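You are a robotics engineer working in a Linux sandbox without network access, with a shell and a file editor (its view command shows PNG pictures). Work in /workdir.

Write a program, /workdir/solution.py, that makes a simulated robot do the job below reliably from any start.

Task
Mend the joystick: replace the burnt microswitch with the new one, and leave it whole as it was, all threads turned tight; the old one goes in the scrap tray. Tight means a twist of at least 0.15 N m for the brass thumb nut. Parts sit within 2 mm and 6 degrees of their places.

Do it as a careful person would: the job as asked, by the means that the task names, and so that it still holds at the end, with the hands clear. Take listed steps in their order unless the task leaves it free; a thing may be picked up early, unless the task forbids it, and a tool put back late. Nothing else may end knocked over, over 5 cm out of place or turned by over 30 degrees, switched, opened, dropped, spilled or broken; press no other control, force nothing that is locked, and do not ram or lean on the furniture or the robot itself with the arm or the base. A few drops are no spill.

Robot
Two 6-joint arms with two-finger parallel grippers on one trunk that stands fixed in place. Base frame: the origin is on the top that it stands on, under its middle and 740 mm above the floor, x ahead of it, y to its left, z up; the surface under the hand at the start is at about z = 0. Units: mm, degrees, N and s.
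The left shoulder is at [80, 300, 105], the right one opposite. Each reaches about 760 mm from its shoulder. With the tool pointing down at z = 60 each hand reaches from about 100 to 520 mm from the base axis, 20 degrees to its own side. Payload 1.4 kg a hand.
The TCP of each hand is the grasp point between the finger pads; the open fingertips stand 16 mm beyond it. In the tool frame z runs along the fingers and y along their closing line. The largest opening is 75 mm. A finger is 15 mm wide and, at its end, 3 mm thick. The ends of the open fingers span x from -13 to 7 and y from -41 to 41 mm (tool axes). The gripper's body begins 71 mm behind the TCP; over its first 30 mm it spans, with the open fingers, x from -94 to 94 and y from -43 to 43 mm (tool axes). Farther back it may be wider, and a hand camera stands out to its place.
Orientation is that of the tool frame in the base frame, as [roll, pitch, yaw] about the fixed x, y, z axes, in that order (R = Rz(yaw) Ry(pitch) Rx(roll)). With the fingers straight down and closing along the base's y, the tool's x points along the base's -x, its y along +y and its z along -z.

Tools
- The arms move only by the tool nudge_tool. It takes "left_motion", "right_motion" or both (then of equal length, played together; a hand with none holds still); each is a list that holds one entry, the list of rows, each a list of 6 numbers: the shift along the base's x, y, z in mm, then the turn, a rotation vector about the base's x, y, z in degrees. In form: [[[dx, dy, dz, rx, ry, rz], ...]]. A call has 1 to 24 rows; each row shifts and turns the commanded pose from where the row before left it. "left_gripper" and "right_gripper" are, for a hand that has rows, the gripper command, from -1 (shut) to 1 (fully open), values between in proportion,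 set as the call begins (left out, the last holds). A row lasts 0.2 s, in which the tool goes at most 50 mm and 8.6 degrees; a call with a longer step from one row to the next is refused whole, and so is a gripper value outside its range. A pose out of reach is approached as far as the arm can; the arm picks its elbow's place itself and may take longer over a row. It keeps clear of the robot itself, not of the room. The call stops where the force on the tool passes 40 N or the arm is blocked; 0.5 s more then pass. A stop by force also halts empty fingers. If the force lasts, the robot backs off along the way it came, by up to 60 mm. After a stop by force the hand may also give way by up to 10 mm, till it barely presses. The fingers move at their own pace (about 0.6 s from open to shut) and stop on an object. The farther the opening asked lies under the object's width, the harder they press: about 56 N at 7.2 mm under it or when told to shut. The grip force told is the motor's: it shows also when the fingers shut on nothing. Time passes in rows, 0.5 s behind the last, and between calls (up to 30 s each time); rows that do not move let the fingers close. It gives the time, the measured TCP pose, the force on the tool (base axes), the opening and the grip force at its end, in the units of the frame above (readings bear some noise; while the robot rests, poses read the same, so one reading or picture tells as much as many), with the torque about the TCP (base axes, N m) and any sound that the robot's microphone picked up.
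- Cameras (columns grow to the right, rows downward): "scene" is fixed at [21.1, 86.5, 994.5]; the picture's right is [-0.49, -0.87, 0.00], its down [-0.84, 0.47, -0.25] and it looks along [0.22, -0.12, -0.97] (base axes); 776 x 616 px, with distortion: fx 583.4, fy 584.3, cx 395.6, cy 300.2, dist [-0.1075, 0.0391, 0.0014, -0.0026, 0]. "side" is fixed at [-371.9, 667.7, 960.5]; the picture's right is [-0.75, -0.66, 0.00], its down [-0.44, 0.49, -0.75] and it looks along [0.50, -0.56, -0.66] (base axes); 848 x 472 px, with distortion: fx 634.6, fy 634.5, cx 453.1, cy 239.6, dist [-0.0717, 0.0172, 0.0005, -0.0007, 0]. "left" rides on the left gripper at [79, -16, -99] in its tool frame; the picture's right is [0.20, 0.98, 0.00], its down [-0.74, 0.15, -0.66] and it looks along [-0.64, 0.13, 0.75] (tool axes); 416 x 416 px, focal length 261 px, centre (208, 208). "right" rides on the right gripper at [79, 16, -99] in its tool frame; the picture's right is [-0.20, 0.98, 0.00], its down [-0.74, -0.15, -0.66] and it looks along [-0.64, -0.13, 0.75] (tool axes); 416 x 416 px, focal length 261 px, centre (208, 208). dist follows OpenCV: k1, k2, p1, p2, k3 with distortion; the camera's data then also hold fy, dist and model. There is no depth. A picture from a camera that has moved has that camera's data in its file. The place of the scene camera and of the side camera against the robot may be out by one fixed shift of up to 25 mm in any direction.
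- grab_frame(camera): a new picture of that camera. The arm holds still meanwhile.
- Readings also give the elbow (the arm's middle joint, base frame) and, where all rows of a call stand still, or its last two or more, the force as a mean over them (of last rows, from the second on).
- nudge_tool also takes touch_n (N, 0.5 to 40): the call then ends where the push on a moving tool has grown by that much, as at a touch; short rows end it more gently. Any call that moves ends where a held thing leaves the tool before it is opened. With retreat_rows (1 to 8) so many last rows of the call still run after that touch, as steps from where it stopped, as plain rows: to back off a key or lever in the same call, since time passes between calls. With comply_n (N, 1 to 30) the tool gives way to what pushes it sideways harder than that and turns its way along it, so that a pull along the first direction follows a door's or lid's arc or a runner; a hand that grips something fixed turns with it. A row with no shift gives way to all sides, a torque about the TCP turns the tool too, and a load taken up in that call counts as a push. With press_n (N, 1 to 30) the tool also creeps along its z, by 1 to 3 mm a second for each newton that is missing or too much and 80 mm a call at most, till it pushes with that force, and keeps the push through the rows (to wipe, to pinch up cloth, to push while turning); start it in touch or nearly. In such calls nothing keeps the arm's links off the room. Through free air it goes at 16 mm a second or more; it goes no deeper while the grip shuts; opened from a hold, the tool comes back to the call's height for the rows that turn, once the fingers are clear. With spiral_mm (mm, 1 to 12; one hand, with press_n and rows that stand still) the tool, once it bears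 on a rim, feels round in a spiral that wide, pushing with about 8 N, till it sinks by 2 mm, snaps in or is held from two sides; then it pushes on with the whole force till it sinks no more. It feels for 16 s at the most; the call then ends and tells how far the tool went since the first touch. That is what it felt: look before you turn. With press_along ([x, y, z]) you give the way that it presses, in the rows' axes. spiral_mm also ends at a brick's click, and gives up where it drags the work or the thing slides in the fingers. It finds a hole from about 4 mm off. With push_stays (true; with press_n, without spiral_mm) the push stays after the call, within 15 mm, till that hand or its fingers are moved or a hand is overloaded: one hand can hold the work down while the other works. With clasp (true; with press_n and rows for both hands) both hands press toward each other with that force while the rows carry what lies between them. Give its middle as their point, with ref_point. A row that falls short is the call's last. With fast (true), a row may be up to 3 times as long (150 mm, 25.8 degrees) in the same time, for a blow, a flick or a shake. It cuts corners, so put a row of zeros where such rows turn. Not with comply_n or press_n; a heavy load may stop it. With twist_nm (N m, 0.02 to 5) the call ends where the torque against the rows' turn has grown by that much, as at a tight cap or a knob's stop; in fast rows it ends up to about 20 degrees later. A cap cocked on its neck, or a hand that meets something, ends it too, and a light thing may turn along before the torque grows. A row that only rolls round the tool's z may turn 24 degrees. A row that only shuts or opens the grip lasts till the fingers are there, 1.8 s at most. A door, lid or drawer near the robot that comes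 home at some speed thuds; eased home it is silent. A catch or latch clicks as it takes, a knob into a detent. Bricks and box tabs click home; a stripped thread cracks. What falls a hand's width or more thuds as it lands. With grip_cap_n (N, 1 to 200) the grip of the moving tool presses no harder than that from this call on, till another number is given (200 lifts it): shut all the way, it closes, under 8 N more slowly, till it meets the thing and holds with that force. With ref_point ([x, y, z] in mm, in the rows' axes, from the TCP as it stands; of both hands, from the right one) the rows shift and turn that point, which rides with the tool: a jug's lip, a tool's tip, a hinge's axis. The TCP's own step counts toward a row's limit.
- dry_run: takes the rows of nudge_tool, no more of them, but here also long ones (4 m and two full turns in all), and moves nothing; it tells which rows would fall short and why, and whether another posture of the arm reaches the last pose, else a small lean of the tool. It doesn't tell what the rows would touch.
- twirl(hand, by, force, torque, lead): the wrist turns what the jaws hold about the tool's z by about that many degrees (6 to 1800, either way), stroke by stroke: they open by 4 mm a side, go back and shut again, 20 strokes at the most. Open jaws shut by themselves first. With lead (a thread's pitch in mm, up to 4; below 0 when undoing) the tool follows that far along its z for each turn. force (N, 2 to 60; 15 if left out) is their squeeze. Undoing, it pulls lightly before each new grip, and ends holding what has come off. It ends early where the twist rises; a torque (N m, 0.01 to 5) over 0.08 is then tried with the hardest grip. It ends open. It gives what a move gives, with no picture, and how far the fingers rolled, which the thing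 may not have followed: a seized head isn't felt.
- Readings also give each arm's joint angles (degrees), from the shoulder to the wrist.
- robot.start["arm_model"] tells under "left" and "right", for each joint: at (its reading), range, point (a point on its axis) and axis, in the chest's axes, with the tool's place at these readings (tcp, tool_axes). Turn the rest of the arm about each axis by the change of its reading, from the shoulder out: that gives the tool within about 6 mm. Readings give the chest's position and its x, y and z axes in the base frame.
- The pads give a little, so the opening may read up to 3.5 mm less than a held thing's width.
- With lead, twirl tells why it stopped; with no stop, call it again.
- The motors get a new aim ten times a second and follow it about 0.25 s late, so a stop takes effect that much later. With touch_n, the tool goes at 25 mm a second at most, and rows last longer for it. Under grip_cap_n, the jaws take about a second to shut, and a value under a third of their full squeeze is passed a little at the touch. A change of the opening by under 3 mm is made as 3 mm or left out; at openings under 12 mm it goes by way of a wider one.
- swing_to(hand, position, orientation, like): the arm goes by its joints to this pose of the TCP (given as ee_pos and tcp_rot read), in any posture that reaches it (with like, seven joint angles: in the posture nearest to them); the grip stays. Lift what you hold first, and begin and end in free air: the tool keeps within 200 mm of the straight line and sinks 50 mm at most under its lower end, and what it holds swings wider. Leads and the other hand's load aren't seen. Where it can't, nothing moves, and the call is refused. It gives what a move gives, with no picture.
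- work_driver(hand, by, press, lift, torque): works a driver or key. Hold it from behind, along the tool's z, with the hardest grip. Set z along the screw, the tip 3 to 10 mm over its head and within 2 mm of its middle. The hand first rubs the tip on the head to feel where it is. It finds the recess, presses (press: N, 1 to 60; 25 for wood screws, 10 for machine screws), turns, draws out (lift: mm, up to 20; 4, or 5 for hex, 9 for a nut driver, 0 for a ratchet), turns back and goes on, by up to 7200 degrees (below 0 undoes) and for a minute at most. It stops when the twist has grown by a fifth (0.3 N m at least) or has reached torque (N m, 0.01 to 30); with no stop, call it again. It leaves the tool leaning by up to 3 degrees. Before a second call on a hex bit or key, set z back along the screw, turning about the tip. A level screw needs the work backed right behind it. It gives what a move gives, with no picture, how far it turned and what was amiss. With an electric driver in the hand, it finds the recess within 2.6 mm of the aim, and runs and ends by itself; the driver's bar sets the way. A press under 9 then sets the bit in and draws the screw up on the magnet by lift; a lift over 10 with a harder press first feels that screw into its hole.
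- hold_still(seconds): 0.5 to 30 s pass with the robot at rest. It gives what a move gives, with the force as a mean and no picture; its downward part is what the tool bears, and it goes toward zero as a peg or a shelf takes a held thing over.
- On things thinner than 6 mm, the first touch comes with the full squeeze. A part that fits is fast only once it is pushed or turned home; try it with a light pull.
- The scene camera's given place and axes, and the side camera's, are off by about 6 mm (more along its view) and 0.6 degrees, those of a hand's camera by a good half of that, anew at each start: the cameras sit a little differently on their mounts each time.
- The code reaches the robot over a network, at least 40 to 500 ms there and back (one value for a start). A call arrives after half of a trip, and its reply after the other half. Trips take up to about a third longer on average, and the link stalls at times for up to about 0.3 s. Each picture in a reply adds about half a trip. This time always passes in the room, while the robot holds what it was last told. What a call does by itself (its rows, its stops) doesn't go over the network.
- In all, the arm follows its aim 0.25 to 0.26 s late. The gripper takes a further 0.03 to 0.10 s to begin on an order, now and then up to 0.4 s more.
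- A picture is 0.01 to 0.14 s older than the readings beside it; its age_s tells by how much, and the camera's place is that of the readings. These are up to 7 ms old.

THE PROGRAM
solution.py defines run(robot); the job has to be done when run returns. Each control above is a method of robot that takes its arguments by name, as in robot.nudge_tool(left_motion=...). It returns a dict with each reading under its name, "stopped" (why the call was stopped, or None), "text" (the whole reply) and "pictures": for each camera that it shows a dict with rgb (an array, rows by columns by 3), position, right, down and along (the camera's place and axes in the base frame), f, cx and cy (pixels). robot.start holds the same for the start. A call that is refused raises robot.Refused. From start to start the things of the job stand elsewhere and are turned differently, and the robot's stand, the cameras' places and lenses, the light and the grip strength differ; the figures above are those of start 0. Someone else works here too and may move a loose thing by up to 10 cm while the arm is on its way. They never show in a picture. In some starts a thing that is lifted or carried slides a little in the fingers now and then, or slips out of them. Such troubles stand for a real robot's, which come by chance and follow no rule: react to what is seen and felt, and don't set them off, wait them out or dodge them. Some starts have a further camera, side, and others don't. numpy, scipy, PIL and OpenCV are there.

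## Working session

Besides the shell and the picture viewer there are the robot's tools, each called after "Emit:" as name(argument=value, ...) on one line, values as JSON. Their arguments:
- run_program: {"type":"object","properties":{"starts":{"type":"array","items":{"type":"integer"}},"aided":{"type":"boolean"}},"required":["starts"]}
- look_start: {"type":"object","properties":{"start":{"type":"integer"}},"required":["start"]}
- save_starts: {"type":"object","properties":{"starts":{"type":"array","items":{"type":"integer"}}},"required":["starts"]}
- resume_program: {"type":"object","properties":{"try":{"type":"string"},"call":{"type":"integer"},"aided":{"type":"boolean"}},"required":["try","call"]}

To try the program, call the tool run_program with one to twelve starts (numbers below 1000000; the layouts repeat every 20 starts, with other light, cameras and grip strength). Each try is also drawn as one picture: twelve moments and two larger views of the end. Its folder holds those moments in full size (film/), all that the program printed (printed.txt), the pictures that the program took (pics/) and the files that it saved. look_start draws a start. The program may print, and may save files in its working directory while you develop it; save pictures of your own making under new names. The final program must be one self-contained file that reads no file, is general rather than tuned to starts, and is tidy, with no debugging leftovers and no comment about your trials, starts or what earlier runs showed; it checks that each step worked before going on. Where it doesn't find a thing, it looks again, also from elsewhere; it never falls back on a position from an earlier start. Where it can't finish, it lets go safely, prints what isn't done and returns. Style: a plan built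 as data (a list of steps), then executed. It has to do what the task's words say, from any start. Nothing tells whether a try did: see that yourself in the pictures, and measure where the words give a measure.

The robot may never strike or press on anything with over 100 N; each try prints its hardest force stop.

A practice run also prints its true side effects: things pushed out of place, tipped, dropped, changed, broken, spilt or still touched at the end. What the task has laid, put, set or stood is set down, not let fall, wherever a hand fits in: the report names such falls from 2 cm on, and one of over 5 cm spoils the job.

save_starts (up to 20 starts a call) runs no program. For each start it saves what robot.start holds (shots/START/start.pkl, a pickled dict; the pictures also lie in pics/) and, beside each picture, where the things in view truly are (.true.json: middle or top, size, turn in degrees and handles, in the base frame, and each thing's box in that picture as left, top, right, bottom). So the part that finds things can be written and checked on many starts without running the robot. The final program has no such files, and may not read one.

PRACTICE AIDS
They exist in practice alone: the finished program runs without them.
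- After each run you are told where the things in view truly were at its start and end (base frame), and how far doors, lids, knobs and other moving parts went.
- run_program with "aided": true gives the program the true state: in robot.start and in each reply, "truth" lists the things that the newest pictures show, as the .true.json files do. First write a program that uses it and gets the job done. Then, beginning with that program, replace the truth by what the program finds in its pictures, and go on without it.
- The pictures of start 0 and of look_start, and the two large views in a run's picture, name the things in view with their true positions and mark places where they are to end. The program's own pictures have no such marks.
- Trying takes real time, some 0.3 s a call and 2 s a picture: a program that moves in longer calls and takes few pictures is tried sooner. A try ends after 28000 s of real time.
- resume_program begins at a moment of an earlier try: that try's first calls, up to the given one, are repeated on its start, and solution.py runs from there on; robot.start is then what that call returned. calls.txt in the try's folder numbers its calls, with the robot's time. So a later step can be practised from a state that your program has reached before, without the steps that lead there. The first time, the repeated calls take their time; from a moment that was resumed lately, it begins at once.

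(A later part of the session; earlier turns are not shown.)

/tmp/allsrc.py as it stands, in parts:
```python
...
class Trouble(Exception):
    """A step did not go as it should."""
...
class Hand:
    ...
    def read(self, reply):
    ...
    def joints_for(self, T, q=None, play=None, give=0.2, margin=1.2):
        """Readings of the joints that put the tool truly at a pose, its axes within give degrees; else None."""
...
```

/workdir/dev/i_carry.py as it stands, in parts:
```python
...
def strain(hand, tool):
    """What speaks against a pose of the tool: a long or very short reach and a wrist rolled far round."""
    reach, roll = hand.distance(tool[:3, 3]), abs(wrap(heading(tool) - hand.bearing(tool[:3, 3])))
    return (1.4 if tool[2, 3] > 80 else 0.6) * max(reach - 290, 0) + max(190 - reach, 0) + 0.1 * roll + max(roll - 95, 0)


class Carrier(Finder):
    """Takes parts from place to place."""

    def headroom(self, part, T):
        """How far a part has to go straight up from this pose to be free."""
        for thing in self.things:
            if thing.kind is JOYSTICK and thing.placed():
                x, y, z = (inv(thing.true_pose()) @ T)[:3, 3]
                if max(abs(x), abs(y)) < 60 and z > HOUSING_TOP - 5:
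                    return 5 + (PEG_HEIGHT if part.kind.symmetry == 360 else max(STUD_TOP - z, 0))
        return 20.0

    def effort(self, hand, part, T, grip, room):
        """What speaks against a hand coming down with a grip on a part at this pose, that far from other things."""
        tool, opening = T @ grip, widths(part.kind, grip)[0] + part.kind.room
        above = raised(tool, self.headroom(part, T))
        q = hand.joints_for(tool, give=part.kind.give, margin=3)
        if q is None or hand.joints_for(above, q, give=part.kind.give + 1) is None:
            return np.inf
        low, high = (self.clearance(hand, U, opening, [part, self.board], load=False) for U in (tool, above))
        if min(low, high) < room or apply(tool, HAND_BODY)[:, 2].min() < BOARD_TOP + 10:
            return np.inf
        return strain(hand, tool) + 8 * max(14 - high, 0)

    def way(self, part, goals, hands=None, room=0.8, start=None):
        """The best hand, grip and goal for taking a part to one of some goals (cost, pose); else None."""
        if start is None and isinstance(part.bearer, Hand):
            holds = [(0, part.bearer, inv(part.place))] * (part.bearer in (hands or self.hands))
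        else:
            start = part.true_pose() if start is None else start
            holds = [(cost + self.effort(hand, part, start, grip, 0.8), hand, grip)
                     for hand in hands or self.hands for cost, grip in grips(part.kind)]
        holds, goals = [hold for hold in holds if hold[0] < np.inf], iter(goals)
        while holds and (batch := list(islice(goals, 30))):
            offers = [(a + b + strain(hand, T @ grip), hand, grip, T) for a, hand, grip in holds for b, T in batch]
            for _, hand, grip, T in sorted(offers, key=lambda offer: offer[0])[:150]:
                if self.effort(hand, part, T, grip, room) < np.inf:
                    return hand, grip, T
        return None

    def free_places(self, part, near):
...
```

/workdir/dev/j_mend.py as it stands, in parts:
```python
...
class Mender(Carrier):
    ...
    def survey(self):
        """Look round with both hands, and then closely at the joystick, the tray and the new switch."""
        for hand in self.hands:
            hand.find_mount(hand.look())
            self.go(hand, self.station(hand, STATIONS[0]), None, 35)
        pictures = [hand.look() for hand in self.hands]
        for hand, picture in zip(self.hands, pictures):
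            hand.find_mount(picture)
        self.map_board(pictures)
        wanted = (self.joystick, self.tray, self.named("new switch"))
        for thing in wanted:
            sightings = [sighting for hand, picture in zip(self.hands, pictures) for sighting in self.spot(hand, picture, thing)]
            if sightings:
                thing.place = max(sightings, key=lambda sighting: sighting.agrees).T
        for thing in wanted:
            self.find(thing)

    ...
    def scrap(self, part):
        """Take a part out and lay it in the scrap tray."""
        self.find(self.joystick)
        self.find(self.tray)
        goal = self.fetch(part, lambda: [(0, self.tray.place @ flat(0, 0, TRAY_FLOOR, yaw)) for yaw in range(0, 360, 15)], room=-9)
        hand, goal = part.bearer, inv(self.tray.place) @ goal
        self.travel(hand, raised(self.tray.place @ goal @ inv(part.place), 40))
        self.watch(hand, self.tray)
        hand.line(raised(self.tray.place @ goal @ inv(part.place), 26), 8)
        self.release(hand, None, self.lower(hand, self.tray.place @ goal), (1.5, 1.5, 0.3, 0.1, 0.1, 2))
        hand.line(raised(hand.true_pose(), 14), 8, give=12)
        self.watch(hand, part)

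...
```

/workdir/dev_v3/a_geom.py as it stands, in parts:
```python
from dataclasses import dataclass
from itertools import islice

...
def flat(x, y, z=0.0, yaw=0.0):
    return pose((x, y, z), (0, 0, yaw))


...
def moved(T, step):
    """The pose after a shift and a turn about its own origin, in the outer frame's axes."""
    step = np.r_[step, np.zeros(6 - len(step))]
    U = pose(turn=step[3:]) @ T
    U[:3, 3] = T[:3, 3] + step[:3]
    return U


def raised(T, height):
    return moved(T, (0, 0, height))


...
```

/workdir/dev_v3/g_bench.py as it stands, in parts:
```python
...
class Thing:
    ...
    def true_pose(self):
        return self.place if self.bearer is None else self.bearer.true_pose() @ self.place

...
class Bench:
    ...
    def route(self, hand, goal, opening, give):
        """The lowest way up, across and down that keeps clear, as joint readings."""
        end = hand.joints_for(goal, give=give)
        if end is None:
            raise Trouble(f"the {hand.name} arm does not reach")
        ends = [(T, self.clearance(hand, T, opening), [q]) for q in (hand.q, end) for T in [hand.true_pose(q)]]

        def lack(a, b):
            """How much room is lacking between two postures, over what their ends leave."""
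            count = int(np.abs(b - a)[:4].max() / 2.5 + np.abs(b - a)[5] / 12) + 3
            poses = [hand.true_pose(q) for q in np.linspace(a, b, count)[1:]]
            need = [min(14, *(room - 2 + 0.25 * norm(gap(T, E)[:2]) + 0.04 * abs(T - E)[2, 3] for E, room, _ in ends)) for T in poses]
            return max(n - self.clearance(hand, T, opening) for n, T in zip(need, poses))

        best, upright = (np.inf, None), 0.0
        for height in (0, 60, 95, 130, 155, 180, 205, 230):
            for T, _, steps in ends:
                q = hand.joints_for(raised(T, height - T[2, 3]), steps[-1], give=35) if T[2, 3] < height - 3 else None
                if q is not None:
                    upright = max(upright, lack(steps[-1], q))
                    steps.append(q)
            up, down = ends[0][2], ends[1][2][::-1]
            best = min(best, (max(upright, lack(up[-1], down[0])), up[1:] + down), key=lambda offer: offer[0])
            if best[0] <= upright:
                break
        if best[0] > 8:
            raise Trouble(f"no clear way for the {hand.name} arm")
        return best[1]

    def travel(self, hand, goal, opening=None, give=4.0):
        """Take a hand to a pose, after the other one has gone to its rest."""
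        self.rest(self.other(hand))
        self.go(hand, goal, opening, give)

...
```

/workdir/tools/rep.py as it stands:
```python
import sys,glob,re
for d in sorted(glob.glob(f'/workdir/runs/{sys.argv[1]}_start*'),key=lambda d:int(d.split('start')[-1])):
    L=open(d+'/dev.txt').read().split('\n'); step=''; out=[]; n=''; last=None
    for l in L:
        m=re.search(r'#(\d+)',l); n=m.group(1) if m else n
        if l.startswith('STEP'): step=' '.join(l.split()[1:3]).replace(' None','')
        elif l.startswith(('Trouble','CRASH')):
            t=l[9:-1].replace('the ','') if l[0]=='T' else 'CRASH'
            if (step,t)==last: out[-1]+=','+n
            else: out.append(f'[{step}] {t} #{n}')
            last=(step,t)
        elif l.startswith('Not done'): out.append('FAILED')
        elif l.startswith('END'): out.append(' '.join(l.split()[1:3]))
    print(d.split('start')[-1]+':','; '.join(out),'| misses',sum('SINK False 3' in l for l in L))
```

```bash
cd /workdir; export OMP_NUM_THREADS=1; python3 - <<'E'
f='dev/g_bench.py'
s=open(f).read()
a=s.index("        best, upright = (np.inf, None), 0.0"); b=s.index("    def travel(")
s=s[:a]+'''        def crossings(a, b, round_about):
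            """The straight way between two postures, and then ways that bend aside."""
            yield [a, b]
            for far, share, turn in product((45, 90) * round_about, (0.35, 0.65), (0, 90, 180, 270)):
                q = a + share * (b - a)
                q = hand.joints_for(moved(hand.true_pose(q), far * flat(0, 0, 0, turn)[:3, 0]), q, give=35)
                if q is not None:
                    yield [a, q, b]

        best, upright = (np.inf, None), 0.0
        for height in (0, 60, 95, 130, 155, 180, 205, 230):
            for T, _, steps in ends:
                q = hand.joints_for(raised(T, height - T[2, 3]), steps[-1], give=35) if T[2, 3] < height - 3 else None
                if q is not None:
                    upright = max(upright, lack(steps[-1], q))
                    steps.append(q)
            up, down = ends[0][2], ends[1][2][::-1]
            for across in crossings(up[-1], down[0], height > 200):
                offer = max(upright, *map(lack, across, across[1:])), (up[:-1] + across + down[1:])[1:]
                best = min(best, offer, key=lambda offer: offer[0])
                if best[0] <= min(upright, 8):
                    return best[1]
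        if best[0] > 8:
            raise Trouble(f"no clear way for the {hand.name} arm")
        return best[1]

'''+s[b:]
open(f,'w').write(s)
f='dev/a_geom.py'
s=open(f).read().replace("import islice","import islice, product"); open(f,'w').write(s)
E
time (for n in 1 12 3 4 11 14 6 9 16 18; do echo $n; done | xargs -P2 -n1 python3 tools/plan.py)
```

```text
12 [198.0, 90.0] ok cpu 12 t 590.6 l.l.l.l.l.lllllll
1 [198.0, -60.0] ok cpu 23 t 614.8 r.r.r.r.r.rl.rrrrrr
4 [248.0, 90.0] ok cpu 11 t 594.2 l.l.l.l.l.lllllll
3 [198.0, -10.0] ok cpu 29 t 646.6 l.r.l.r.l.rl.llrlrl
11 [248.0, 90.0] ok cpu 11 t 585.8 l.l.l.l.l.lllllll
14 [248.0, 90.0] ok cpu 12 t 591.0 l.l.l.l.l.lllllll
6 [248.0, 90.0] ok cpu 13 t 603.8 l.l.l.l.l.lrlllll
9 [248.0, -10.0] ok cpu 14 t 620.8 l.r.l.r.l.rllrlrl
16 [248.0, -10.0] ok cpu 14 t 628.4 l.r.l.r.r.rlrrlrl
18 [248.0, -10.0] ok cpu 14 t 623.6 l.r.l.r.l.rllrlrl
real	1m23.780s
user	2m36.600s
sys	0m0.437s
```

```bash
cd /workdir; export OMP_NUM_THREADS=1; sed -i 's/, room=-9)/)/' dev/j_mend.py; time (for n in 1 3 8 13 0 2 12; do echo $n; done | xargs -P2 -n1 python3 tools/plan.py); for n in 1 3 8 13 0 2 12; do grep -A9 "== pick burnt" /tmp/mock/$n/dev.txt | head -1;  grep -A40 "== pick burnt" /tmp/mock/$n/dev.txt | grep " go " | sed -n 2,3p | cut -c1-70; done
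```

```text
1 [198.0, -60.0] ok cpu 24 t 615.2 r.r.r.r.r.rl.rrrrrr
3 [198.0, -10.0] ok cpu 31 t 646.6 l.r.l.r.l.rl.llrlrl
8 [248.0, -60.0] ok cpu 13 t 593.8 r.r.r.r.r.rlrrrrr
13 [248.0, -110.0] ok cpu 12 t 592.0 r.r.r.r.r.rrrrrrr
0 [248.0, -10.0] ok cpu 15 t 619.8 l.r.l.r.l.rllrlrl
2 [248.0, 90.0] ok cpu 13 t 593.4 l.l.l.l.l.lllllll
12 [198.0, 90.0] ok cpu 13 t 590.6 l.l.l.l.l.lllllll
== pick burnt switch #92 right (array([-0. ,  3.5, 18.1]), 90)
    go #98 right [ 188. -189.   72.] -266 miss [-0.39  0.4   0.44  0. 
    go #106 right [ 210. -430.  190.] 40 miss [-0.07  0.24  0.41 -3.11
== pick burnt switch #97 right (array([-0. ,  3.5, 18.1]), 90)
    go #99 right [170. -10. 128.] 0 miss [ 1.29 -1.06  0.43  0.01  0.0
    go #104 right [ 198. -154.   72.] 49 miss [-0.49  0.4   0.38  0.06
== pick burnt switch #92 right (array([-0. ,  3.5, 18.1]), 90)
    go #98 right [ 238. -277.   72.] 45 miss [ 0.    0.17  0.22  0.07 
    go #106 right [ 210. -430.  190.] 40 miss [ 0.16  0.55  0.22 -3.13
== pick burnt switch #91 right (array([-0. ,  3.5, 18.1]), 90)
    go #97 right [ 238. -323.   72.] -45 miss [-0.1   0.1   0.27 -0.07
    go #106 right [ 117. -155.   40.] -234 miss [ 0.33 -0.25  0.42  0.
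== pick burnt switch #96 right (array([-0. ,  3.5, 18.1]), 90)
    go #98 right [220. -10. 128.] 0 miss [ 1.05 -1.01  0.58  0.08  0.0
    go #103 right [ 238. -228.   72.] 60 miss [-0.41  0.71  0.49  0.03
== pick burnt switch #90 left (array([-0. ,  3.5, 18.1]), 90)
    go #96 left [ 238. -122.   72.] -60 miss [ 0.16  0.21  0.3  -0.02 
    go #105 left [ 86. 102.  40.] -168 miss [-0.58 -0.32  0.31  0.02  
== pick burnt switch #90 left (array([-0. ,  3.5, 18.1]), 90)
    go #96 left [ 189. -121.   72.] -75 miss [ 1.72  0.62  0.54 -0.02 
    go #105 left [ 72. 132.  40.] 20 miss [-0.01 -0.24  0.49 -0.06  0.
real	1m6.900s
user	2m3.658s
sys	0m0.335s
```

```bash
cd /workdir; export OMP_NUM_THREADS=1; python3 - <<'E'
def sub(f,a,b,n=1):
    s=open(f).read(); assert s.count(a)>=1,(f,a); open(f,'w').write(s.replace(a,b,n))
c='dev/i_carry.py'
sub(c,'''    """Takes parts from place to place."""
''','''    """Takes parts from place to place."""

    def __init__(self, robot):
        super().__init__(robot)
        self.shunned = []   # poses of the tools at which something went wrong
''')
sub(c,"        return strain(hand, tool) + 8 * max(14 - high, 0)","""        shunned = sum(norm(gap(U, tool)[:3]) < 50 and norm(gap(U, tool)[3:]) < 7 for U in self.shunned)
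        return strain(hand, tool) + 8 * max(14 - high, 0) + 50 * shunned""")
sub(c,'''            for _, hand, grip, T in sorted(offers, key=lambda offer: offer[0])[:150]:
                if self.effort(hand, part, T, grip, room) < np.inf:
                    return hand, grip, T
        return None
''','''            best = (np.inf, None)
            for cost, hand, grip, T in sorted(offers, key=lambda offer: offer[0])[:150]:
                if cost < best[0]:
                    cost += self.effort(hand, part, T, grip, room) - strain(hand, T @ grip)
                    best = min(best, (cost, (hand, grip, T)), key=lambda offer: offer[0])
            if best[1]:
                return best[1]
        return None
''')
m='dev/j_mend.py'
sub(m,'''        for hand in self.hands:
            if hand.held is None and''','''        for hand in self.hands:
            self.shunned.append(hand.true_pose())
            if hand.held is None and''')
E
time (for n in 1 3 8 13; do echo $n; done | xargs -P2 -n1 python3 tools/plan.py); for n in 1 3 8 13; do grep -A40 "== pick burnt" /tmp/mock/$n/dev.txt | grep " go " | sed -n 2,3p | cut -c1-70; done
```

```text
1 [198.0, -60.0] ok cpu 23 t 611.0 r.r.r.r.r.rl.rrrrrr
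3 [198.0, -10.0] ok cpu 30 t 648.4 l.r.l.r.l.rl.llrlrl
8 [248.0, -60.0] ok cpu 13 t 595.4 r.r.r.r.r.rlrrrrr
13 [248.0, -110.0] ok cpu 13 t 589.6 r.r.r.r.r.rrrrrrr
    go #98 right [ 188. -189.   72.] -266 miss [-0.39  0.4   0.44  0. 
    go #106 right [ 210. -430.  190.] 40 miss [-0.07  0.24  0.41 -3.11
    go #99 right [170. -10. 128.] 0 miss [ 1.29 -1.06  0.43  0.01  0.0
    go #104 right [ 197. -151.   72.] 4 miss [-0.52  0.44  0.31  0.06 
    go #98 right [ 238. -273.   72.] -45 miss [ 0.03  0.08  0.25 -0.05
    go #106 right [ 210. -430.  190.] 40 miss [ 0.02  0.39  0.23 -3.16
    go #97 right [ 238. -327.   72.] 45 miss [-0.23  0.01  0.31 -0.04 
    go #105 right [ 117. -155.   40.] -234 miss [ 0.5  -0.31  0.28  0.
real	0m43.851s
user	1m20.254s
sys	0m0.317s
```

Emit:
run_program(starts=[20,21,22,23,24,27,28,30,31,32,33,39], aided=true)

```text
start 20: the program ran to its end; ended at 1015 s after 493 calls; force stops 0; side effects: none; picture: runs/017_start20/film.png
truly, at the start (base frame, mm): microswitch middle [195.0, 153.0, 15.0], turned 58.0 degrees; microswitch middle [274.0, -10.0, 93.0], turned -90.0 degrees; link board middle [248.0, -10.0, 101.0], turned -90.0 degrees; gate plate middle [248.0, -10.0, 109.0], turned -90.0 degrees; dust guard middle [248.0, -10.0, 118.0], turned -90.0 degrees; brass thumb nut middle [248.0, 35.0, 128.0], turned -90.0 degrees; brass thumb nut middle [248.0, -55.0, 128.0], turned -90.0 degrees; burnt microswitch middle [222.0, -10.0, 93.0], turned 90.0 degrees; scrap tray top [240.0, -225.0, 14.0], turned -90.0 degrees; duster middle [299.0, 435.0, 23.0], its own corners [[287.0, 523.0, 25.0], [280.0, 437.0, 5.0], [260.0, 379.0, 10.0], [378.0, 436.0, 6.0]], 19% lying open; scrap tray middle [240.0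, -225.0, 21.0], turned -90.0 degrees; rag tub middle [290.0, 435.0, 20.0], turned -90.0 degrees; joystick leaflet middle [581.0, -85.0, 133.0], turned -87.0 degrees; fuses case middle [667.0, 342.0, 32.0], turned -92.0 degrees; joystick kit board middle [320.0, -10.0, 5.0], turned -90.0 degrees; arcade joystick middle [248.0, -10.0, 70.0], turned -90.0 degrees
truly, at the end (base frame, mm): microswitch middle [223.0, -10.0, 93.0], turned 89.0 degrees; microswitch middle [275.0, -11.0, 93.0], turned -91.0 degrees; link board middle [248.0, -10.0, 101.0], turned -91.0 degrees; gate plate middle [249.0, -10.0, 109.0], turned -91.0 degrees; dust guard middle [248.0, -10.0, 118.0], turned -91.0 degrees; brass thumb nut middle [249.0, 35.0, 128.0], turned 114.0 degrees; brass thumb nut middle [248.0, -55.0, 128.0], turned 127.0 degrees; burnt microswitch middle [241.0, -223.0, 19.0], turned 75.0 degrees; scrap tray top [240.0, -225.0, 14.0], turned -90.0 degrees; duster middle [299.0, 435.0, 23.0], its own corners [[287.0, 523.0, 25.0], [280.0, 437.0, 5.0], [260.0, 379.0, 10.0], [378.0, 436.0, 6.0]], 19% lying open; rag tub middle [290.0, 435.0, 20.0], turned -90.0 degrees; scrap tray middle [240.0, -225.0, 21.0], turned -90.0 degrees; arcade joystick middle [249.0, -10.0, 70.0], turned -91.0 degrees

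start 21: the program ran to its end; ended at 924 s after 394 calls; force stops 0; side effects: none; picture: runs/017_start21/film.png
truly, at the start (base frame, mm): microswitch middle [83.0, 51.0, 5.0], turned 141.0 degrees; microswitch middle [224.0, -60.0, 93.0], turned -90.0 degrees; link board middle [198.0, -60.0, 101.0], turned -90.0 degrees; gate plate middle [198.0, -60.0, 109.0], turned -90.0 degrees; dust guard middle [198.0, -60.0, 118.0], turned -90.0 degrees; brass thumb nut middle [198.0, -15.0, 128.0], turned -90.0 degrees; brass thumb nut middle [198.0, -105.0, 128.0], turned -90.0 degrees; burnt microswitch middle [172.0, -60.0, 93.0], turned 90.0 degrees; scrap tray top [188.0, -186.0, 14.0], turned 4.0 degrees; duster middle [249.0, 385.0, 23.0], its own corners [[237.0, 473.0, 25.0], [230.0, 387.0, 5.0], [210.0, 329.0, 10.0], [328.0, 386.0, 6.0]], 19% lying open; rag tub middle [240.0, 385.0, 20.0], turned -90.0 degrees; fuses case middle [617.0, 292.0, 32.0], turned -92.0 degrees; scrap tray middle [188.0, -186.0, 21.0], turned 4.0 degrees; joystick leaflet middle [564.0, -85.0, 133.0], turned -90.0 degrees; springs case middle [610.0, 460.0, 32.0], turned -87.0 degrees; joystick kit board middle [270.0, -60.0, 5.0], turned -90.0 degrees
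truly, at the end (base frame, mm): microswitch middle [83.0, 51.0, 5.0], turned 141.0 degrees; microswitch middle [197.0, -86.0, 93.0], turned -180.0 degrees; microswitch middle [223.0, -60.0, 93.0], turned -90.0 degrees; microswitch middle [197.0, -34.0, 93.0], turned 0.0 degrees; link board middle [215.0, 82.0, 13.0], turned -179.0 degrees; gate plate middle [215.0, 82.0, 21.0], turned -180.0 degrees; dust guard middle [309.0, -157.0, 14.0], turned -135.0 degrees; brass thumb nut middle [290.0, -66.0, 17.0], turned 52.0 degrees; brass thumb nut middle [298.0, -7.0, 17.0], turned -118.0 degrees; burnt microswitch middle [172.0, -60.0, 93.0], turned 90.0 degrees; scrap tray top [188.0, -186.0, 14.0], turned 4.0 degrees; duster middle [249.0, 385.0, 23.0], its own corners [[237.0, 473.0, 25.0], [230.0, 387.0, 5.0], [210.0, 329.0, 10.0], [328.0, 386.0, 6.0]], 19% lying open; rag tub middle [240.0, 385.0, 20.0], turned -90.0 degrees; scrap tray middle [188.0, -186.0, 21.0], turned 4.0 degrees; arcade joystick middle [198.0, -60.0, 70.0], turned -90.0 degrees; joystick kit board middle [270.0, -60.0, 5.0], turned -90.0 degrees

start 22: the program ran to its end; ended at 869 s after 473 calls; force stops 0; side effects: none; picture: runs/017_start22/film.png
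truly, at the start (base frame, mm): microswitch middle [83.0, 101.0, 5.0], turned -78.0 degrees; microswitch middle [248.0, 116.0, 93.0], turned 0.0 degrees; link board middle [248.0, 90.0, 101.0], turned -90.0 degrees; gate plate middle [248.0, 90.0, 109.0], turned -90.0 degrees; dust guard middle [248.0, 90.0, 118.0], turned -90.0 degrees; brass thumb nut middle [248.0, 135.0, 128.0], turned -90.0 degrees; brass thumb nut middle [248.0, 45.0, 128.0], turned -90.0 degrees; burnt microswitch middle [222.0, 90.0, 93.0], turned 90.0 degrees; scrap tray top [240.0, -125.0, 14.0], turned -90.0 degrees; joystick kit board middle [320.0, 90.0, 5.0], turned -90.0 degrees; scrap tray middle [240.0, -125.0, 21.0], turned -90.0 degrees; arcade joystick middle [248.0, 90.0, 70.0], turned -90.0 degrees; duster middle [299.0, 535.0, 23.0], its own corners [[287.0, 623.0, 25.0], [280.0, 537.0, 5.0], [260.0, 479.0, 10.0], [378.0, 536.0, 6.0]], 19% lying open; rag tub middle [290.0, 535.0, 20.0], turned -90.0 degrees; hinges case middle [657.0, -415.0, 32.0], turned -95.0 degrees; fuses case middle [667.0, 442.0, 32.0], turned -92.0 degrees
truly, at the end (base frame, mm): microswitch middle [222.0, 91.0, 93.0], turned 90.0 degrees; microswitch middle [273.0, 90.0, 93.0], turned -90.0 degrees; link board middle [248.0, 90.0, 101.0], turned -90.0 degrees; gate plate middle [248.0, 90.0, 109.0], turned -90.0 degrees; dust guard middle [247.0, 90.0, 118.0], turned -90.0 degrees; brass thumb nut middle [248.0, 135.0, 128.0], turned -76.0 degrees; brass thumb nut middle [247.0, 45.0, 128.0], turned 136.0 degrees; burnt microswitch middle [241.0, -127.0, 19.0], turned 75.0 degrees; scrap tray top [240.0, -125.0, 14.0], turned -90.0 degrees; duster middle [299.0, 535.0, 23.0], its own corners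 [[287.0, 623.0, 25.0], [280.0, 537.0, 5.0], [260.0, 479.0, 10.0], [378.0, 536.0, 6.0]], 19% lying open; rag tub middle [290.0, 535.0, 20.0], turned -90.0 degrees; scrap tray middle [240.0, -125.0, 21.0], turned -90.0 degrees; arcade joystick middle [248.0, 90.0, 70.0], turned -90.0 degrees; joystick kit board middle [320.0, 90.0, 5.0], turned -90.0 degrees

start 23: the program ran to its end; ended at 535 s after 262 calls; force stops 0; side effects: none; picture: runs/017_start23/film.png
truly, at the start (base frame, mm): microswitch middle [93.0, 33.0, 5.0], turned 76.0 degrees; link board middle [198.0, -10.0, 101.0], turned -90.0 degrees; gate plate middle [198.0, -10.0, 109.0], turned -90.0 degrees; dust guard middle [198.0, -10.0, 118.0], turned -90.0 degrees; brass thumb nut middle [198.0, 35.0, 128.0], turned -90.0 degrees; brass thumb nut middle [198.0, -55.0, 128.0], turned -90.0 degrees; burnt microswitch middle [172.0, -10.0, 93.0], turned 90.0 degrees; scrap tray top [200.0, -151.0, 14.0], turned -71.0 degrees; duster middle [249.0, 435.0, 23.0], its own corners [[237.0, 523.0, 25.0], [230.0, 437.0, 5.0], [210.0, 379.0, 10.0], [328.0, 436.0, 6.0]], 19% lying open; rag tub middle [240.0, 435.0, 20.0], turned -90.0 degrees; fuses case middle [617.0, 342.0, 32.0], turned -92.0 degrees; joystick leaflet middle [530.0, -87.0, 133.0], turned -87.0 degrees; scrap tray middle [200.0, -151.0, 21.0], turned -71.0 degrees; springs case middle [610.0, 510.0, 32.0], turned -87.0 degrees; hinges case middle [607.0, -515.0, 32.0], turned -95.0 degrees; joystick kit board middle [270.0, -10.0, 5.0], turned -90.0 degrees
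truly, at the end (base frame, mm): microswitch middle [171.0, -10.0, 93.0], turned 90.0 degrees; microswitch middle [197.0, -36.0, 93.0], turned 180.0 degrees; microswitch middle [224.0, -10.0, 93.0], turned -91.0 degrees; microswitch middle [197.0, 16.0, 93.0], turned 0.0 degrees; link board middle [244.0, 137.0, 20.0], turned -14.0 degrees; gate plate middle [309.0, -131.0, 15.0], turned 180.0 degrees; dust guard middle [263.0, 107.0, 14.0], turned 0.0 degrees; brass thumb nut middle [299.0, 2.0, 17.0], turned -4.0 degrees; brass thumb nut middle [300.0, -57.0, 17.0], turned 57.0 degrees; burnt microswitch middle [204.0, -150.0, 19.0], turned 93.0 degrees; scrap tray top [200.0, -151.0, 14.0], turned -71.0 degrees; duster middle [249.0, 435.0, 23.0], its own corners [[237.0, 523.0, 25.0], [230.0, 437.0, 5.0], [210.0, 379.0, 10.0], [328.0, 436.0, 6.0]], 19% lying open; rag tub middle [240.0, 435.0, 20.0], turned -90.0 degrees; scrap tray middle [200.0, -151.0, 21.0], turned -71.0 degrees; arcade joystick middle [198.0, -10.0, 70.0], turned -90.0 degrees; springs case middle [610.0, 510.0, 32.0], turned -87.0 degrees

start 24: the program ran to its end; ended at 437 s after 218 calls; force stops 0; side effects: none; picture: runs/017_start24/film.png
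truly, at the start (base frame, mm): microswitch middle [89.0, 101.0, 5.0], turned -129.0 degrees; link board middle [248.0, 90.0, 101.0], turned -90.0 degrees; gate plate middle [248.0, 90.0, 109.0], turned -90.0 degrees; dust guard middle [248.0, 90.0, 118.0], turned -90.0 degrees; brass thumb nut middle [248.0, 135.0, 128.0], turned -90.0 degrees; brass thumb nut middle [248.0, 45.0, 128.0], turned -90.0 degrees; burnt microswitch middle [222.0, 90.0, 93.0], turned 90.0 degrees; scrap tray top [240.0, -125.0, 14.0], turned -90.0 degrees; joystick kit board middle [320.0, 90.0, 5.0], turned -90.0 degrees; scrap tray middle [240.0, -125.0, 21.0], turned -90.0 degrees; arcade joystick middle [248.0, 90.0, 70.0], turned -90.0 degrees; duster middle [299.0, 535.0, 23.0], its own corners [[287.0, 623.0, 25.0], [280.0, 537.0, 5.0], [260.0, 479.0, 10.0], [378.0, 536.0, 6.0]], 19% lying open; rag tub middle [290.0, 535.0, 20.0], turned -90.0 degrees; hinges case middle [657.0, -415.0, 32.0], turned -95.0 degrees; joystick leaflet middle [613.0, 76.0, 133.0], turned -90.0 degrees; fuses case middle [667.0, 442.0, 32.0], turned -92.0 degrees
truly, at the end (base frame, mm): microswitch middle [222.0, 90.0, 93.0], turned 90.0 degrees; microswitch middle [248.0, 64.0, 93.0], turned -180.0 degrees; microswitch middle [274.0, 90.0, 93.0], turned -90.0 degrees; microswitch middle [248.0, 116.0, 93.0], turned 0.0 degrees; link board middle [417.0, 166.0, 13.0], turned -87.0 degrees; gate plate middle [326.0, -29.0, 15.0], turned 0.0 degrees; dust guard middle [264.0, 224.0, 14.0], turned 0.0 degrees; brass thumb nut middle [348.0, 104.0, 17.0], turned 127.0 degrees; brass thumb nut middle [349.0, 45.0, 17.0], turned -8.0 degrees; burnt microswitch middle [242.0, -124.0, 19.0], turned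 75.0 degrees; scrap tray top [240.0, -125.0, 14.0], turned -90.0 degrees; duster middle [299.0, 535.0, 23.0], its own corners [[287.0, 623.0, 25.0], [280.0, 537.0, 5.0], [260.0, 479.0, 10.0], [378.0, 536.0, 6.0]], 19% lying open; rag tub middle [290.0, 535.0, 20.0], turned -90.0 degrees; scrap tray middle [240.0, -125.0, 21.0], turned -90.0 degrees; arcade joystick middle [248.0, 90.0, 70.0], turned -90.0 degrees; joystick kit board middle [320.0, 90.0, 5.0], turned -90.0 degrees

start 27: the program ran to its end; ended at 572 s after 285 calls; force stops 0; side effects: none; picture: runs/017_start27/film.png
truly, at the start (base frame, mm): microswitch middle [279.0, 169.0, 15.0], turned 33.0 degrees; link board middle [248.0, -10.0, 101.0], turned -90.0 degrees; gate plate middle [248.0, -10.0, 109.0], turned -90.0 degrees; dust guard middle [248.0, -10.0, 118.0], turned -90.0 degrees; brass thumb nut middle [248.0, 35.0, 128.0], turned -90.0 degrees; brass thumb nut middle [248.0, -55.0, 128.0], turned -90.0 degrees; burnt microswitch middle [222.0, -10.0, 93.0], turned 90.0 degrees; scrap tray top [240.0, -225.0, 14.0], turned -90.0 degrees; duster middle [299.0, 435.0, 23.0], its own corners [[287.0, 523.0, 25.0], [280.0, 437.0, 5.0], [260.0, 379.0, 10.0], [378.0, 436.0, 6.0]], 19% lying open; scrap tray middle [240.0, -225.0, 21.0], turned -90.0 degrees; rag tub middle [290.0, 435.0, 20.0], turned -90.0 degrees; fuses case middle [667.0, 342.0, 32.0], turned -92.0 degrees; joystick kit board middle [320.0, -10.0, 5.0], turned -90.0 degrees; joystick leaflet middle [614.0, -44.0, 133.0], turned -92.0 degrees; arcade joystick middle [248.0, -10.0, 70.0], turned -90.0 degrees; springs case middle [660.0, 510.0, 32.0], turned -87.0 degrees
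truly, at the end (base frame, mm): microswitch middle [222.0, -10.0, 93.0], turned 90.0 degrees; microswitch middle [248.0, -36.0, 93.0], turned -180.0 degrees; microswitch middle [274.0, -10.0, 93.0], turned -90.0 degrees; link board middle [249.0, -10.0, 101.0], turned -90.0 degrees; gate plate middle [248.0, -10.0, 109.0], turned -90.0 degrees; dust guard middle [244.0, -140.0, 14.0], turned 180.0 degrees; brass thumb nut middle [350.0, 8.0, 17.0], turned -3.0 degrees; brass thumb nut middle [349.0, -53.0, 17.0], turned 55.0 degrees; burnt microswitch middle [239.0, -223.0, 19.0], turned 74.0 degrees; scrap tray top [240.0, -225.0, 14.0], turned -90.0 degrees; duster middle [299.0, 435.0, 23.0], its own corners [[287.0, 523.0, 25.0], [280.0, 437.0, 5.0], [260.0, 379.0, 10.0], [378.0, 436.0, 6.0]], 19% lying open; rag tub middle [290.0, 435.0, 20.0], turned -90.0 degrees; scrap tray middle [240.0, -225.0, 21.0], turned -90.0 degrees; arcade joystick middle [248.0, -10.0, 70.0], turned -90.0 degrees

start 28: the program ran to its end; ended at 404 s after 188 calls; force stops 0; side effects: cc tub was pushed out of place; picture: runs/017_start28/film.png
truly, at the start (base frame, mm): microswitch middle [111.0, 51.0, 5.0], turned -58.0 degrees; microswitch middle [248.0, -34.0, 93.0], turned 0.0 degrees; link board middle [248.0, -60.0, 101.0], turned -90.0 degrees; gate plate middle [248.0, -60.0, 109.0], turned -90.0 degrees; dust guard middle [248.0, -60.0, 118.0], turned -90.0 degrees; brass thumb nut middle [248.0, -15.0, 128.0], turned -90.0 degrees; brass thumb nut middle [248.0, -105.0, 128.0], turned -90.0 degrees; burnt microswitch middle [222.0, -60.0, 93.0], turned 90.0 degrees; scrap tray top [240.0, -275.0, 14.0], turned -90.0 degrees; duster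 middle [299.0, 385.0, 23.0], its own corners [[287.0, 473.0, 25.0], [280.0, 387.0, 5.0], [260.0, 329.0, 10.0], [378.0, 386.0, 6.0]], 19% lying open; rag tub middle [290.0, 385.0, 20.0], turned -90.0 degrees; scrap tray middle [240.0, -275.0, 21.0], turned -90.0 degrees; joystick kit board middle [320.0, -60.0, 5.0], turned -90.0 degrees; fuses case middle [667.0, 292.0, 32.0], turned -92.0 degrees; arcade joystick middle [248.0, -60.0, 70.0], turned -90.0 degrees; joystick leaflet middle [587.0, -50.0, 133.0], turned -88.0 degrees
truly, at the end (base frame, mm): microswitch middle [111.0, 51.0, 5.0], turned -58.0 degrees; microswitch middle [274.0, -60.0, 93.0], turned -90.0 degrees; link board middle [248.0, -60.0, 101.0], turned -90.0 degrees; gate plate middle [248.0, -60.0, 109.0], turned -90.0 degrees; dust guard middle [248.0, -60.0, 118.0], turned -90.0 degrees; brass thumb nut middle [248.0, -15.0, 134.0], turned 148.0 degrees; brass thumb nut middle [248.0, -105.0, 128.0], turned -90.0 degrees; burnt microswitch middle [222.0, -60.0, 93.0], turned 90.0 degrees; scrap tray top [240.0, -275.0, 14.0], turned -90.0 degrees; duster middle [245.0, 379.0, 22.0], its own corners [[246.0, 474.0, 5.0], [202.0, 394.0, 5.0], [169.0, 336.0, 6.0], [295.0, 367.0, 6.0]], 20% lying open; rag tub middle [211.0, 392.0, 20.0], turned -105.0 degrees; scrap tray middle [240.0, -275.0, 21.0], turned -90.0 degrees; arcade joystick middle [248.0, -60.0, 70.0], turned -90.0 degrees; joystick kit board middle [320.0, -60.0, 5.0], turned -90.0 degrees

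start 30: the program ran to its end; ended at 920 s after 462 calls; force stops 0; side effects: none; picture: runs/017_start30/film.png
truly, at the start (base frame, mm): microswitch middle [279.0, 128.0, 15.0], turned 99.0 degrees; microswitch middle [248.0, 16.0, 93.0], turned 0.0 degrees; link board middle [248.0, -10.0, 101.0], turned -90.0 degrees; gate plate middle [248.0, -10.0, 109.0], turned -90.0 degrees; dust guard middle [248.0, -10.0, 118.0], turned -90.0 degrees; brass thumb nut middle [248.0, 35.0, 128.0], turned -90.0 degrees; brass thumb nut middle [248.0, -55.0, 128.0], turned -90.0 degrees; burnt microswitch middle [222.0, -10.0, 93.0], turned 90.0 degrees; scrap tray top [240.0, -225.0, 14.0], turned -90.0 degrees; duster middle [299.0, 435.0, 23.0], its own corners [[287.0, 523.0, 25.0], [280.0, 437.0, 5.0], [260.0, 379.0, 10.0], [378.0, 436.0, 6.0]], 19% lying open; scrap tray middle [240.0, -225.0, 21.0], turned -90.0 degrees; rag tub middle [290.0, 435.0, 20.0], turned -90.0 degrees; fuses case middle [667.0, 342.0, 32.0], turned -92.0 degrees; joystick leaflet middle [596.0, -49.0, 133.0], turned -90.0 degrees; joystick kit board middle [320.0, -10.0, 5.0], turned -90.0 degrees; arcade joystick middle [248.0, -10.0, 70.0], turned -90.0 degrees
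truly, at the end (base frame, mm): microswitch middle [222.0, -10.0, 93.0], turned 89.0 degrees; link board middle [248.0, -9.0, 101.0], turned -90.0 degrees; gate plate middle [249.0, -10.0, 109.0], turned -90.0 degrees; dust guard middle [248.0, -10.0, 118.0], turned -90.0 degrees; brass thumb nut middle [248.0, 35.0, 128.0], turned 60.0 degrees; brass thumb nut middle [248.0, -55.0, 128.0], turned 108.0 degrees; burnt microswitch middle [242.0, -224.0, 19.0], turned 75.0 degrees; scrap tray top [240.0, -225.0, 14.0], turned -90.0 degrees; duster middle [299.0, 435.0, 23.0], its own corners [[287.0, 523.0, 25.0], [280.0, 437.0, 5.0], [260.0, 379.0, 10.0], [378.0, 436.0, 6.0]], 19% lying open; rag tub middle [290.0, 435.0, 20.0], turned -90.0 degrees; scrap tray middle [240.0, -225.0, 21.0], turned -90.0 degrees; arcade joystick middle [248.0, -10.0, 70.0], turned -90.0 degrees

start 31: the program ran to its end; ended at 459 s after 204 calls; force stops 0; side effects: none; picture: runs/017_start31/film.png
truly, at the start (base frame, mm): microswitch middle [61.0, 149.0, 5.0], turned 72.0 degrees; microswitch middle [248.0, 64.0, 93.0], turned -180.0 degrees; microswitch middle [274.0, 90.0, 93.0], turned -90.0 degrees; microswitch middle [248.0, 116.0, 93.0], turned 0.0 degrees; link board middle [248.0, 90.0, 101.0], turned -90.0 degrees; gate plate middle [248.0, 90.0, 109.0], turned -90.0 degrees; dust guard middle [248.0, 90.0, 118.0], turned -90.0 degrees; brass thumb nut middle [248.0, 135.0, 128.0], turned -90.0 degrees; brass thumb nut middle [248.0, 45.0, 128.0], turned -90.0 degrees; burnt microswitch middle [222.0, 90.0, 93.0], turned 90.0 degrees; scrap tray top [240.0, -125.0, 14.0], turned -90.0 degrees; joystick kit board middle [320.0, 90.0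, 5.0], turned -90.0 degrees; scrap tray middle [240.0, -125.0, 21.0], turned -90.0 degrees; arcade joystick middle [248.0, 90.0, 70.0], turned -90.0 degrees; duster middle [299.0, 535.0, 23.0], its own corners [[287.0, 623.0, 25.0], [280.0, 537.0, 5.0], [260.0, 479.0, 10.0], [378.0, 536.0, 6.0]], 19% lying open; rag tub middle [290.0, 535.0, 20.0], turned -90.0 degrees
truly, at the end (base frame, mm): microswitch middle [61.0, 149.0, 5.0], turned 72.0 degrees; microswitch middle [248.0, 64.0, 93.0], turned -180.0 degrees; microswitch middle [274.0, 90.0, 93.0], turned -90.0 degrees; microswitch middle [248.0, 116.0, 93.0], turned 0.0 degrees; link board middle [277.0, 283.0, 13.0], turned 0.0 degrees; gate plate middle [325.0, -29.0, 15.0], turned 0.0 degrees; dust guard middle [313.0, 209.0, 14.0], turned 0.0 degrees; brass thumb nut middle [349.0, 118.0, 17.0], turned 122.0 degrees; brass thumb nut middle [347.0, 58.0, 17.0], turned -8.0 degrees; burnt microswitch middle [237.0, -124.0, 19.0], turned 75.0 degrees; scrap tray top [240.0, -125.0, 14.0], turned -90.0 degrees; duster middle [299.0, 535.0, 23.0], its own corners [[287.0, 623.0, 25.0], [280.0, 537.0, 5.0], [260.0, 479.0, 10.0], [378.0, 536.0, 6.0]], 19% lying open; rag tub middle [290.0, 535.0, 20.0], turned -90.0 degrees; scrap tray middle [240.0, -125.0, 21.0], turned -90.0 degrees; arcade joystick middle [248.0, 90.0, 70.0], turned -90.0 degrees; joystick kit board middle [320.0, 90.0, 5.0], turned -90.0 degrees

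start 32: the program ran to its end; ended at 428 s after 182 calls; force stops 0; side effects: none; picture: runs/017_start32/film.png
truly, at the start (base frame, mm): microswitch middle [75.0, 133.0, 5.0], turned 110.0 degrees; microswitch middle [198.0, 116.0, 93.0], turned 0.0 degrees; link board middle [198.0, 90.0, 101.0], turned -90.0 degrees; gate plate middle [198.0, 90.0, 109.0], turned -90.0 degrees; dust guard middle [198.0, 90.0, 118.0], turned -90.0 degrees; brass thumb nut middle [198.0, 135.0, 128.0], turned -90.0 degrees; brass thumb nut middle [198.0, 45.0, 128.0], turned -90.0 degrees; burnt microswitch middle [172.0, 90.0, 93.0], turned 90.0 degrees; scrap tray top [190.0, -125.0, 14.0], turned -90.0 degrees; hinges case middle [607.0, -415.0, 32.0], turned -95.0 degrees; joystick kit board middle [270.0, 90.0, 5.0], turned -90.0 degrees; fuses case middle [617.0, 442.0, 32.0], turned -92.0 degrees; joystick leaflet middle [565.0, 65.0, 133.0], turned -89.0 degrees; scrap tray middle [190.0, -125.0, 21.0], turned -90.0 degrees; arcade joystick middle [198.0, 90.0, 70.0], turned -90.0 degrees; duster middle [249.0, 535.0, 23.0], its own corners [[237.0, 623.0, 25.0], [230.0, 537.0, 5.0], [210.0, 479.0, 10.0], [328.0, 536.0, 6.0]], 19% lying open
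truly, at the end (base frame, mm): microswitch middle [75.0, 133.0, 5.0], turned 110.0 degrees; link board middle [277.0, 295.0, 13.0], turned 0.0 degrees; gate plate middle [263.0, -32.0, 15.0], turned 0.0 degrees; dust guard middle [264.0, 218.0, 14.0], turned 0.0 degrees; brass thumb nut middle [299.0, 86.0, 17.0], turned 165.0 degrees; brass thumb nut middle [298.0, 146.0, 17.0], turned -7.0 degrees; burnt microswitch middle [191.0, -125.0, 19.0], turned 75.0 degrees; scrap tray top [190.0, -125.0, 14.0], turned -90.0 degrees; duster middle [249.0, 535.0, 23.0], its own corners [[237.0, 623.0, 25.0], [230.0, 537.0, 5.0], [210.0, 479.0, 10.0], [328.0, 536.0, 6.0]], 19% lying open; rag tub middle [240.0, 535.0, 20.0], turned -90.0 degrees; scrap tray middle [190.0, -125.0, 21.0], turned -90.0 degrees; arcade joystick middle [198.0, 90.0, 70.0], turned -90.0 degrees; joystick kit board middle [270.0, 90.0, 5.0], turned -90.0 degrees; hinges case middle [607.0, -415.0, 32.0], turned -95.0 degrees; fuses case middle [617.0, 442.0, 32.0], turned -92.0 degrees

start 33: the program ran to its end; ended at 740 s after 396 calls; force stops 0; side effects: none; picture: runs/017_start33/film.png
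truly, at the start (base frame, mm): microswitch middle [115.0, -152.0, 5.0], turned -144.0 degrees; link board middle [248.0, -110.0, 101.0], turned -90.0 degrees; gate plate middle [248.0, -110.0, 109.0], turned -90.0 degrees; dust guard middle [248.0, -110.0, 118.0], turned -90.0 degrees; brass thumb nut middle [248.0, -65.0, 128.0], turned -90.0 degrees; brass thumb nut middle [248.0, -155.0, 128.0], turned -90.0 degrees; burnt microswitch middle [222.0, -110.0, 93.0], turned 90.0 degrees; scrap tray top [240.0, -325.0, 14.0], turned -90.0 degrees; duster middle [299.0, 335.0, 23.0], its own corners [[287.0, 423.0, 25.0], [280.0, 337.0, 5.0], [260.0, 279.0, 10.0], [378.0, 336.0, 6.0]], 19% lying open; rag tub middle [290.0, 335.0, 20.0], turned -90.0 degrees; scrap tray middle [240.0, -325.0, 21.0], turned -90.0 degrees; joystick kit board middle [320.0, -110.0, 5.0], turned -90.0 degrees; arcade joystick middle [248.0, -110.0, 70.0], turned -90.0 degrees; joystick leaflet middle [597.0, -92.0, 133.0], turned -96.0 degrees; fuses case middle [667.0, 242.0, 32.0], turned -92.0 degrees; springs case middle [660.0, 410.0, 32.0], turned -87.0 degrees
truly, at the end (base frame, mm): microswitch middle [222.0, -110.0, 93.0], turned 90.0 degrees; link board middle [248.0, -111.0, 101.0], turned -90.0 degrees; gate plate middle [247.0, -110.0, 109.0], turned -90.0 degrees; dust guard middle [247.0, -110.0, 118.0], turned -90.0 degrees; brass thumb nut middle [248.0, -65.0, 128.0], turned 105.0 degrees; brass thumb nut middle [248.0, -155.0, 128.0], turned -131.0 degrees; burnt microswitch middle [243.0, -326.0, 19.0], turned 135.0 degrees; scrap tray top [241.0, -326.0, 14.0], turned -90.0 degrees; scrap tray middle [241.0, -326.0, 21.0], turned -90.0 degrees; duster middle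 [299.0, 335.0, 23.0], its own corners [[287.0, 423.0, 25.0], [280.0, 337.0, 5.0], [260.0, 279.0, 10.0], [378.0, 336.0, 6.0]], 19% lying open; rag tub middle [290.0, 335.0, 20.0], turned -90.0 degrees; arcade joystick middle [248.0, -110.0, 70.0], turned -90.0 degrees; joystick kit board middle [320.0, -110.0, 5.0], turned -90.0 degrees

start 39: the program ran to its end; ended at 884 s after 425 calls; force stops 0; side effects: none; picture: runs/017_start39/film.png
truly, at the start (base frame, mm): microswitch middle [266.0, 129.0, 15.0], turned 174.0 degrees; microswitch middle [274.0, -60.0, 93.0], turned -90.0 degrees; link board middle [248.0, -60.0, 101.0], turned -90.0 degrees; gate plate middle [248.0, -60.0, 109.0], turned -90.0 degrees; dust guard middle [248.0, -60.0, 118.0], turned -90.0 degrees; brass thumb nut middle [248.0, -15.0, 128.0], turned -90.0 degrees; brass thumb nut middle [248.0, -105.0, 128.0], turned -90.0 degrees; burnt microswitch middle [222.0, -60.0, 93.0], turned 90.0 degrees; scrap tray top [240.0, -275.0, 14.0], turned -90.0 degrees; duster middle [299.0, 385.0, 23.0], its own corners [[287.0, 473.0, 25.0], [280.0, 387.0, 5.0], [260.0, 329.0, 10.0], [378.0, 386.0, 6.0]], 19% lying open; rag tub middle [290.0, 385.0, 20.0], turned -90.0 degrees; scrap tray middle [240.0, -275.0, 21.0], turned -90.0 degrees; joystick leaflet middle [601.0, -136.0, 133.0], turned -94.0 degrees; joystick kit board middle [320.0, -60.0, 5.0], turned -90.0 degrees; fuses case middle [667.0, 292.0, 32.0], turned -92.0 degrees; arcade joystick middle [248.0, -60.0, 70.0], turned -90.0 degrees
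truly, at the end (base frame, mm): microswitch middle [222.0, -60.0, 93.0], turned 90.0 degrees; microswitch middle [273.0, -60.0, 93.0], turned -90.0 degrees; link board middle [248.0, -60.0, 101.0], turned -90.0 degrees; gate plate middle [248.0, -60.0, 109.0], turned -90.0 degrees; dust guard middle [247.0, -60.0, 118.0], turned -90.0 degrees; brass thumb nut middle [248.0, -15.0, 128.0], turned 107.0 degrees; brass thumb nut middle [248.0, -105.0, 128.0], turned -97.0 degrees; burnt microswitch middle [240.0, -276.0, 19.0], turned 45.0 degrees; scrap tray top [240.0, -275.0, 14.0], turned -90.0 degrees; duster middle [299.0, 385.0, 23.0], its own corners [[287.0, 473.0, 25.0], [280.0, 387.0, 5.0], [260.0, 329.0, 10.0], [378.0, 386.0, 6.0]], 19% lying open; rag tub middle [290.0, 385.0, 20.0], turned -90.0 degrees; scrap tray middle [240.0, -275.0, 21.0], turned -90.0 degrees; arcade joystick middle [248.0, -60.0, 70.0], turned -90.0 degrees; joystick kit board middle [320.0, -60.0, 5.0], turned -90.0 degrees
```

```bash
cd /workdir; python3 tools/rep.py 017
```

```text
20: [screw_on left] hand was stopped in turning left nut #427,436; [review] left nut is not down on guard #487; 1014.4 493 | misses 5
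21: [park link] joystick is not where it was #157; [park link] joystick is nowhere to be seen #208,266,332,393; FAILED; 924.2 394 | misses 0
22: [mount new] new switch slipped out of fingers #197; [mount new] fingers missed new switch #213; [mount new] new switch slipped out of fingers #228; [screw_on left] left nut is not where it was #381; [screw_on left] hand was stopped in turning left nut #425; 869.2 473 | misses 1
23: [park link] link board slipped out of fingers #165; [mount new] left arm was stopped on its way #198; [mount link] no hand can take link board to its place #261,261,261,261,261; FAILED; 535.2 262 | misses 0
24: [mount link] link board is not where it was #211; [mount link] no hand can take link board to its place #217,217,217,217; FAILED; 437.1 218 | misses 0
27: [mount dust] dust guard is not where it was #278; [mount dust] no hand can take dust guard to its place #284,284,284,284; FAILED; 572.4 285 | misses 0
28: [unscrew left] left nut slipped out of fingers #53; [unscrew left] left nut is nowhere to be seen #104; [unscrew left] left arm was stopped on its way #126,145; [unscrew left] left nut is nowhere to be seen #187; FAILED; 404.0 188 | misses 0
30: 920.1 462 | misses 6
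31: [mount new] left arm was stopped on its way #195,197,199,201,203; FAILED; 458.7 204 | misses 0
32: [mount new] no clear way for left arm #180,180,180,180,180; FAILED; 427.4 182 | misses 0
33: 739.9 396 | misses 1
39: 883.4 425 | misses 3
```

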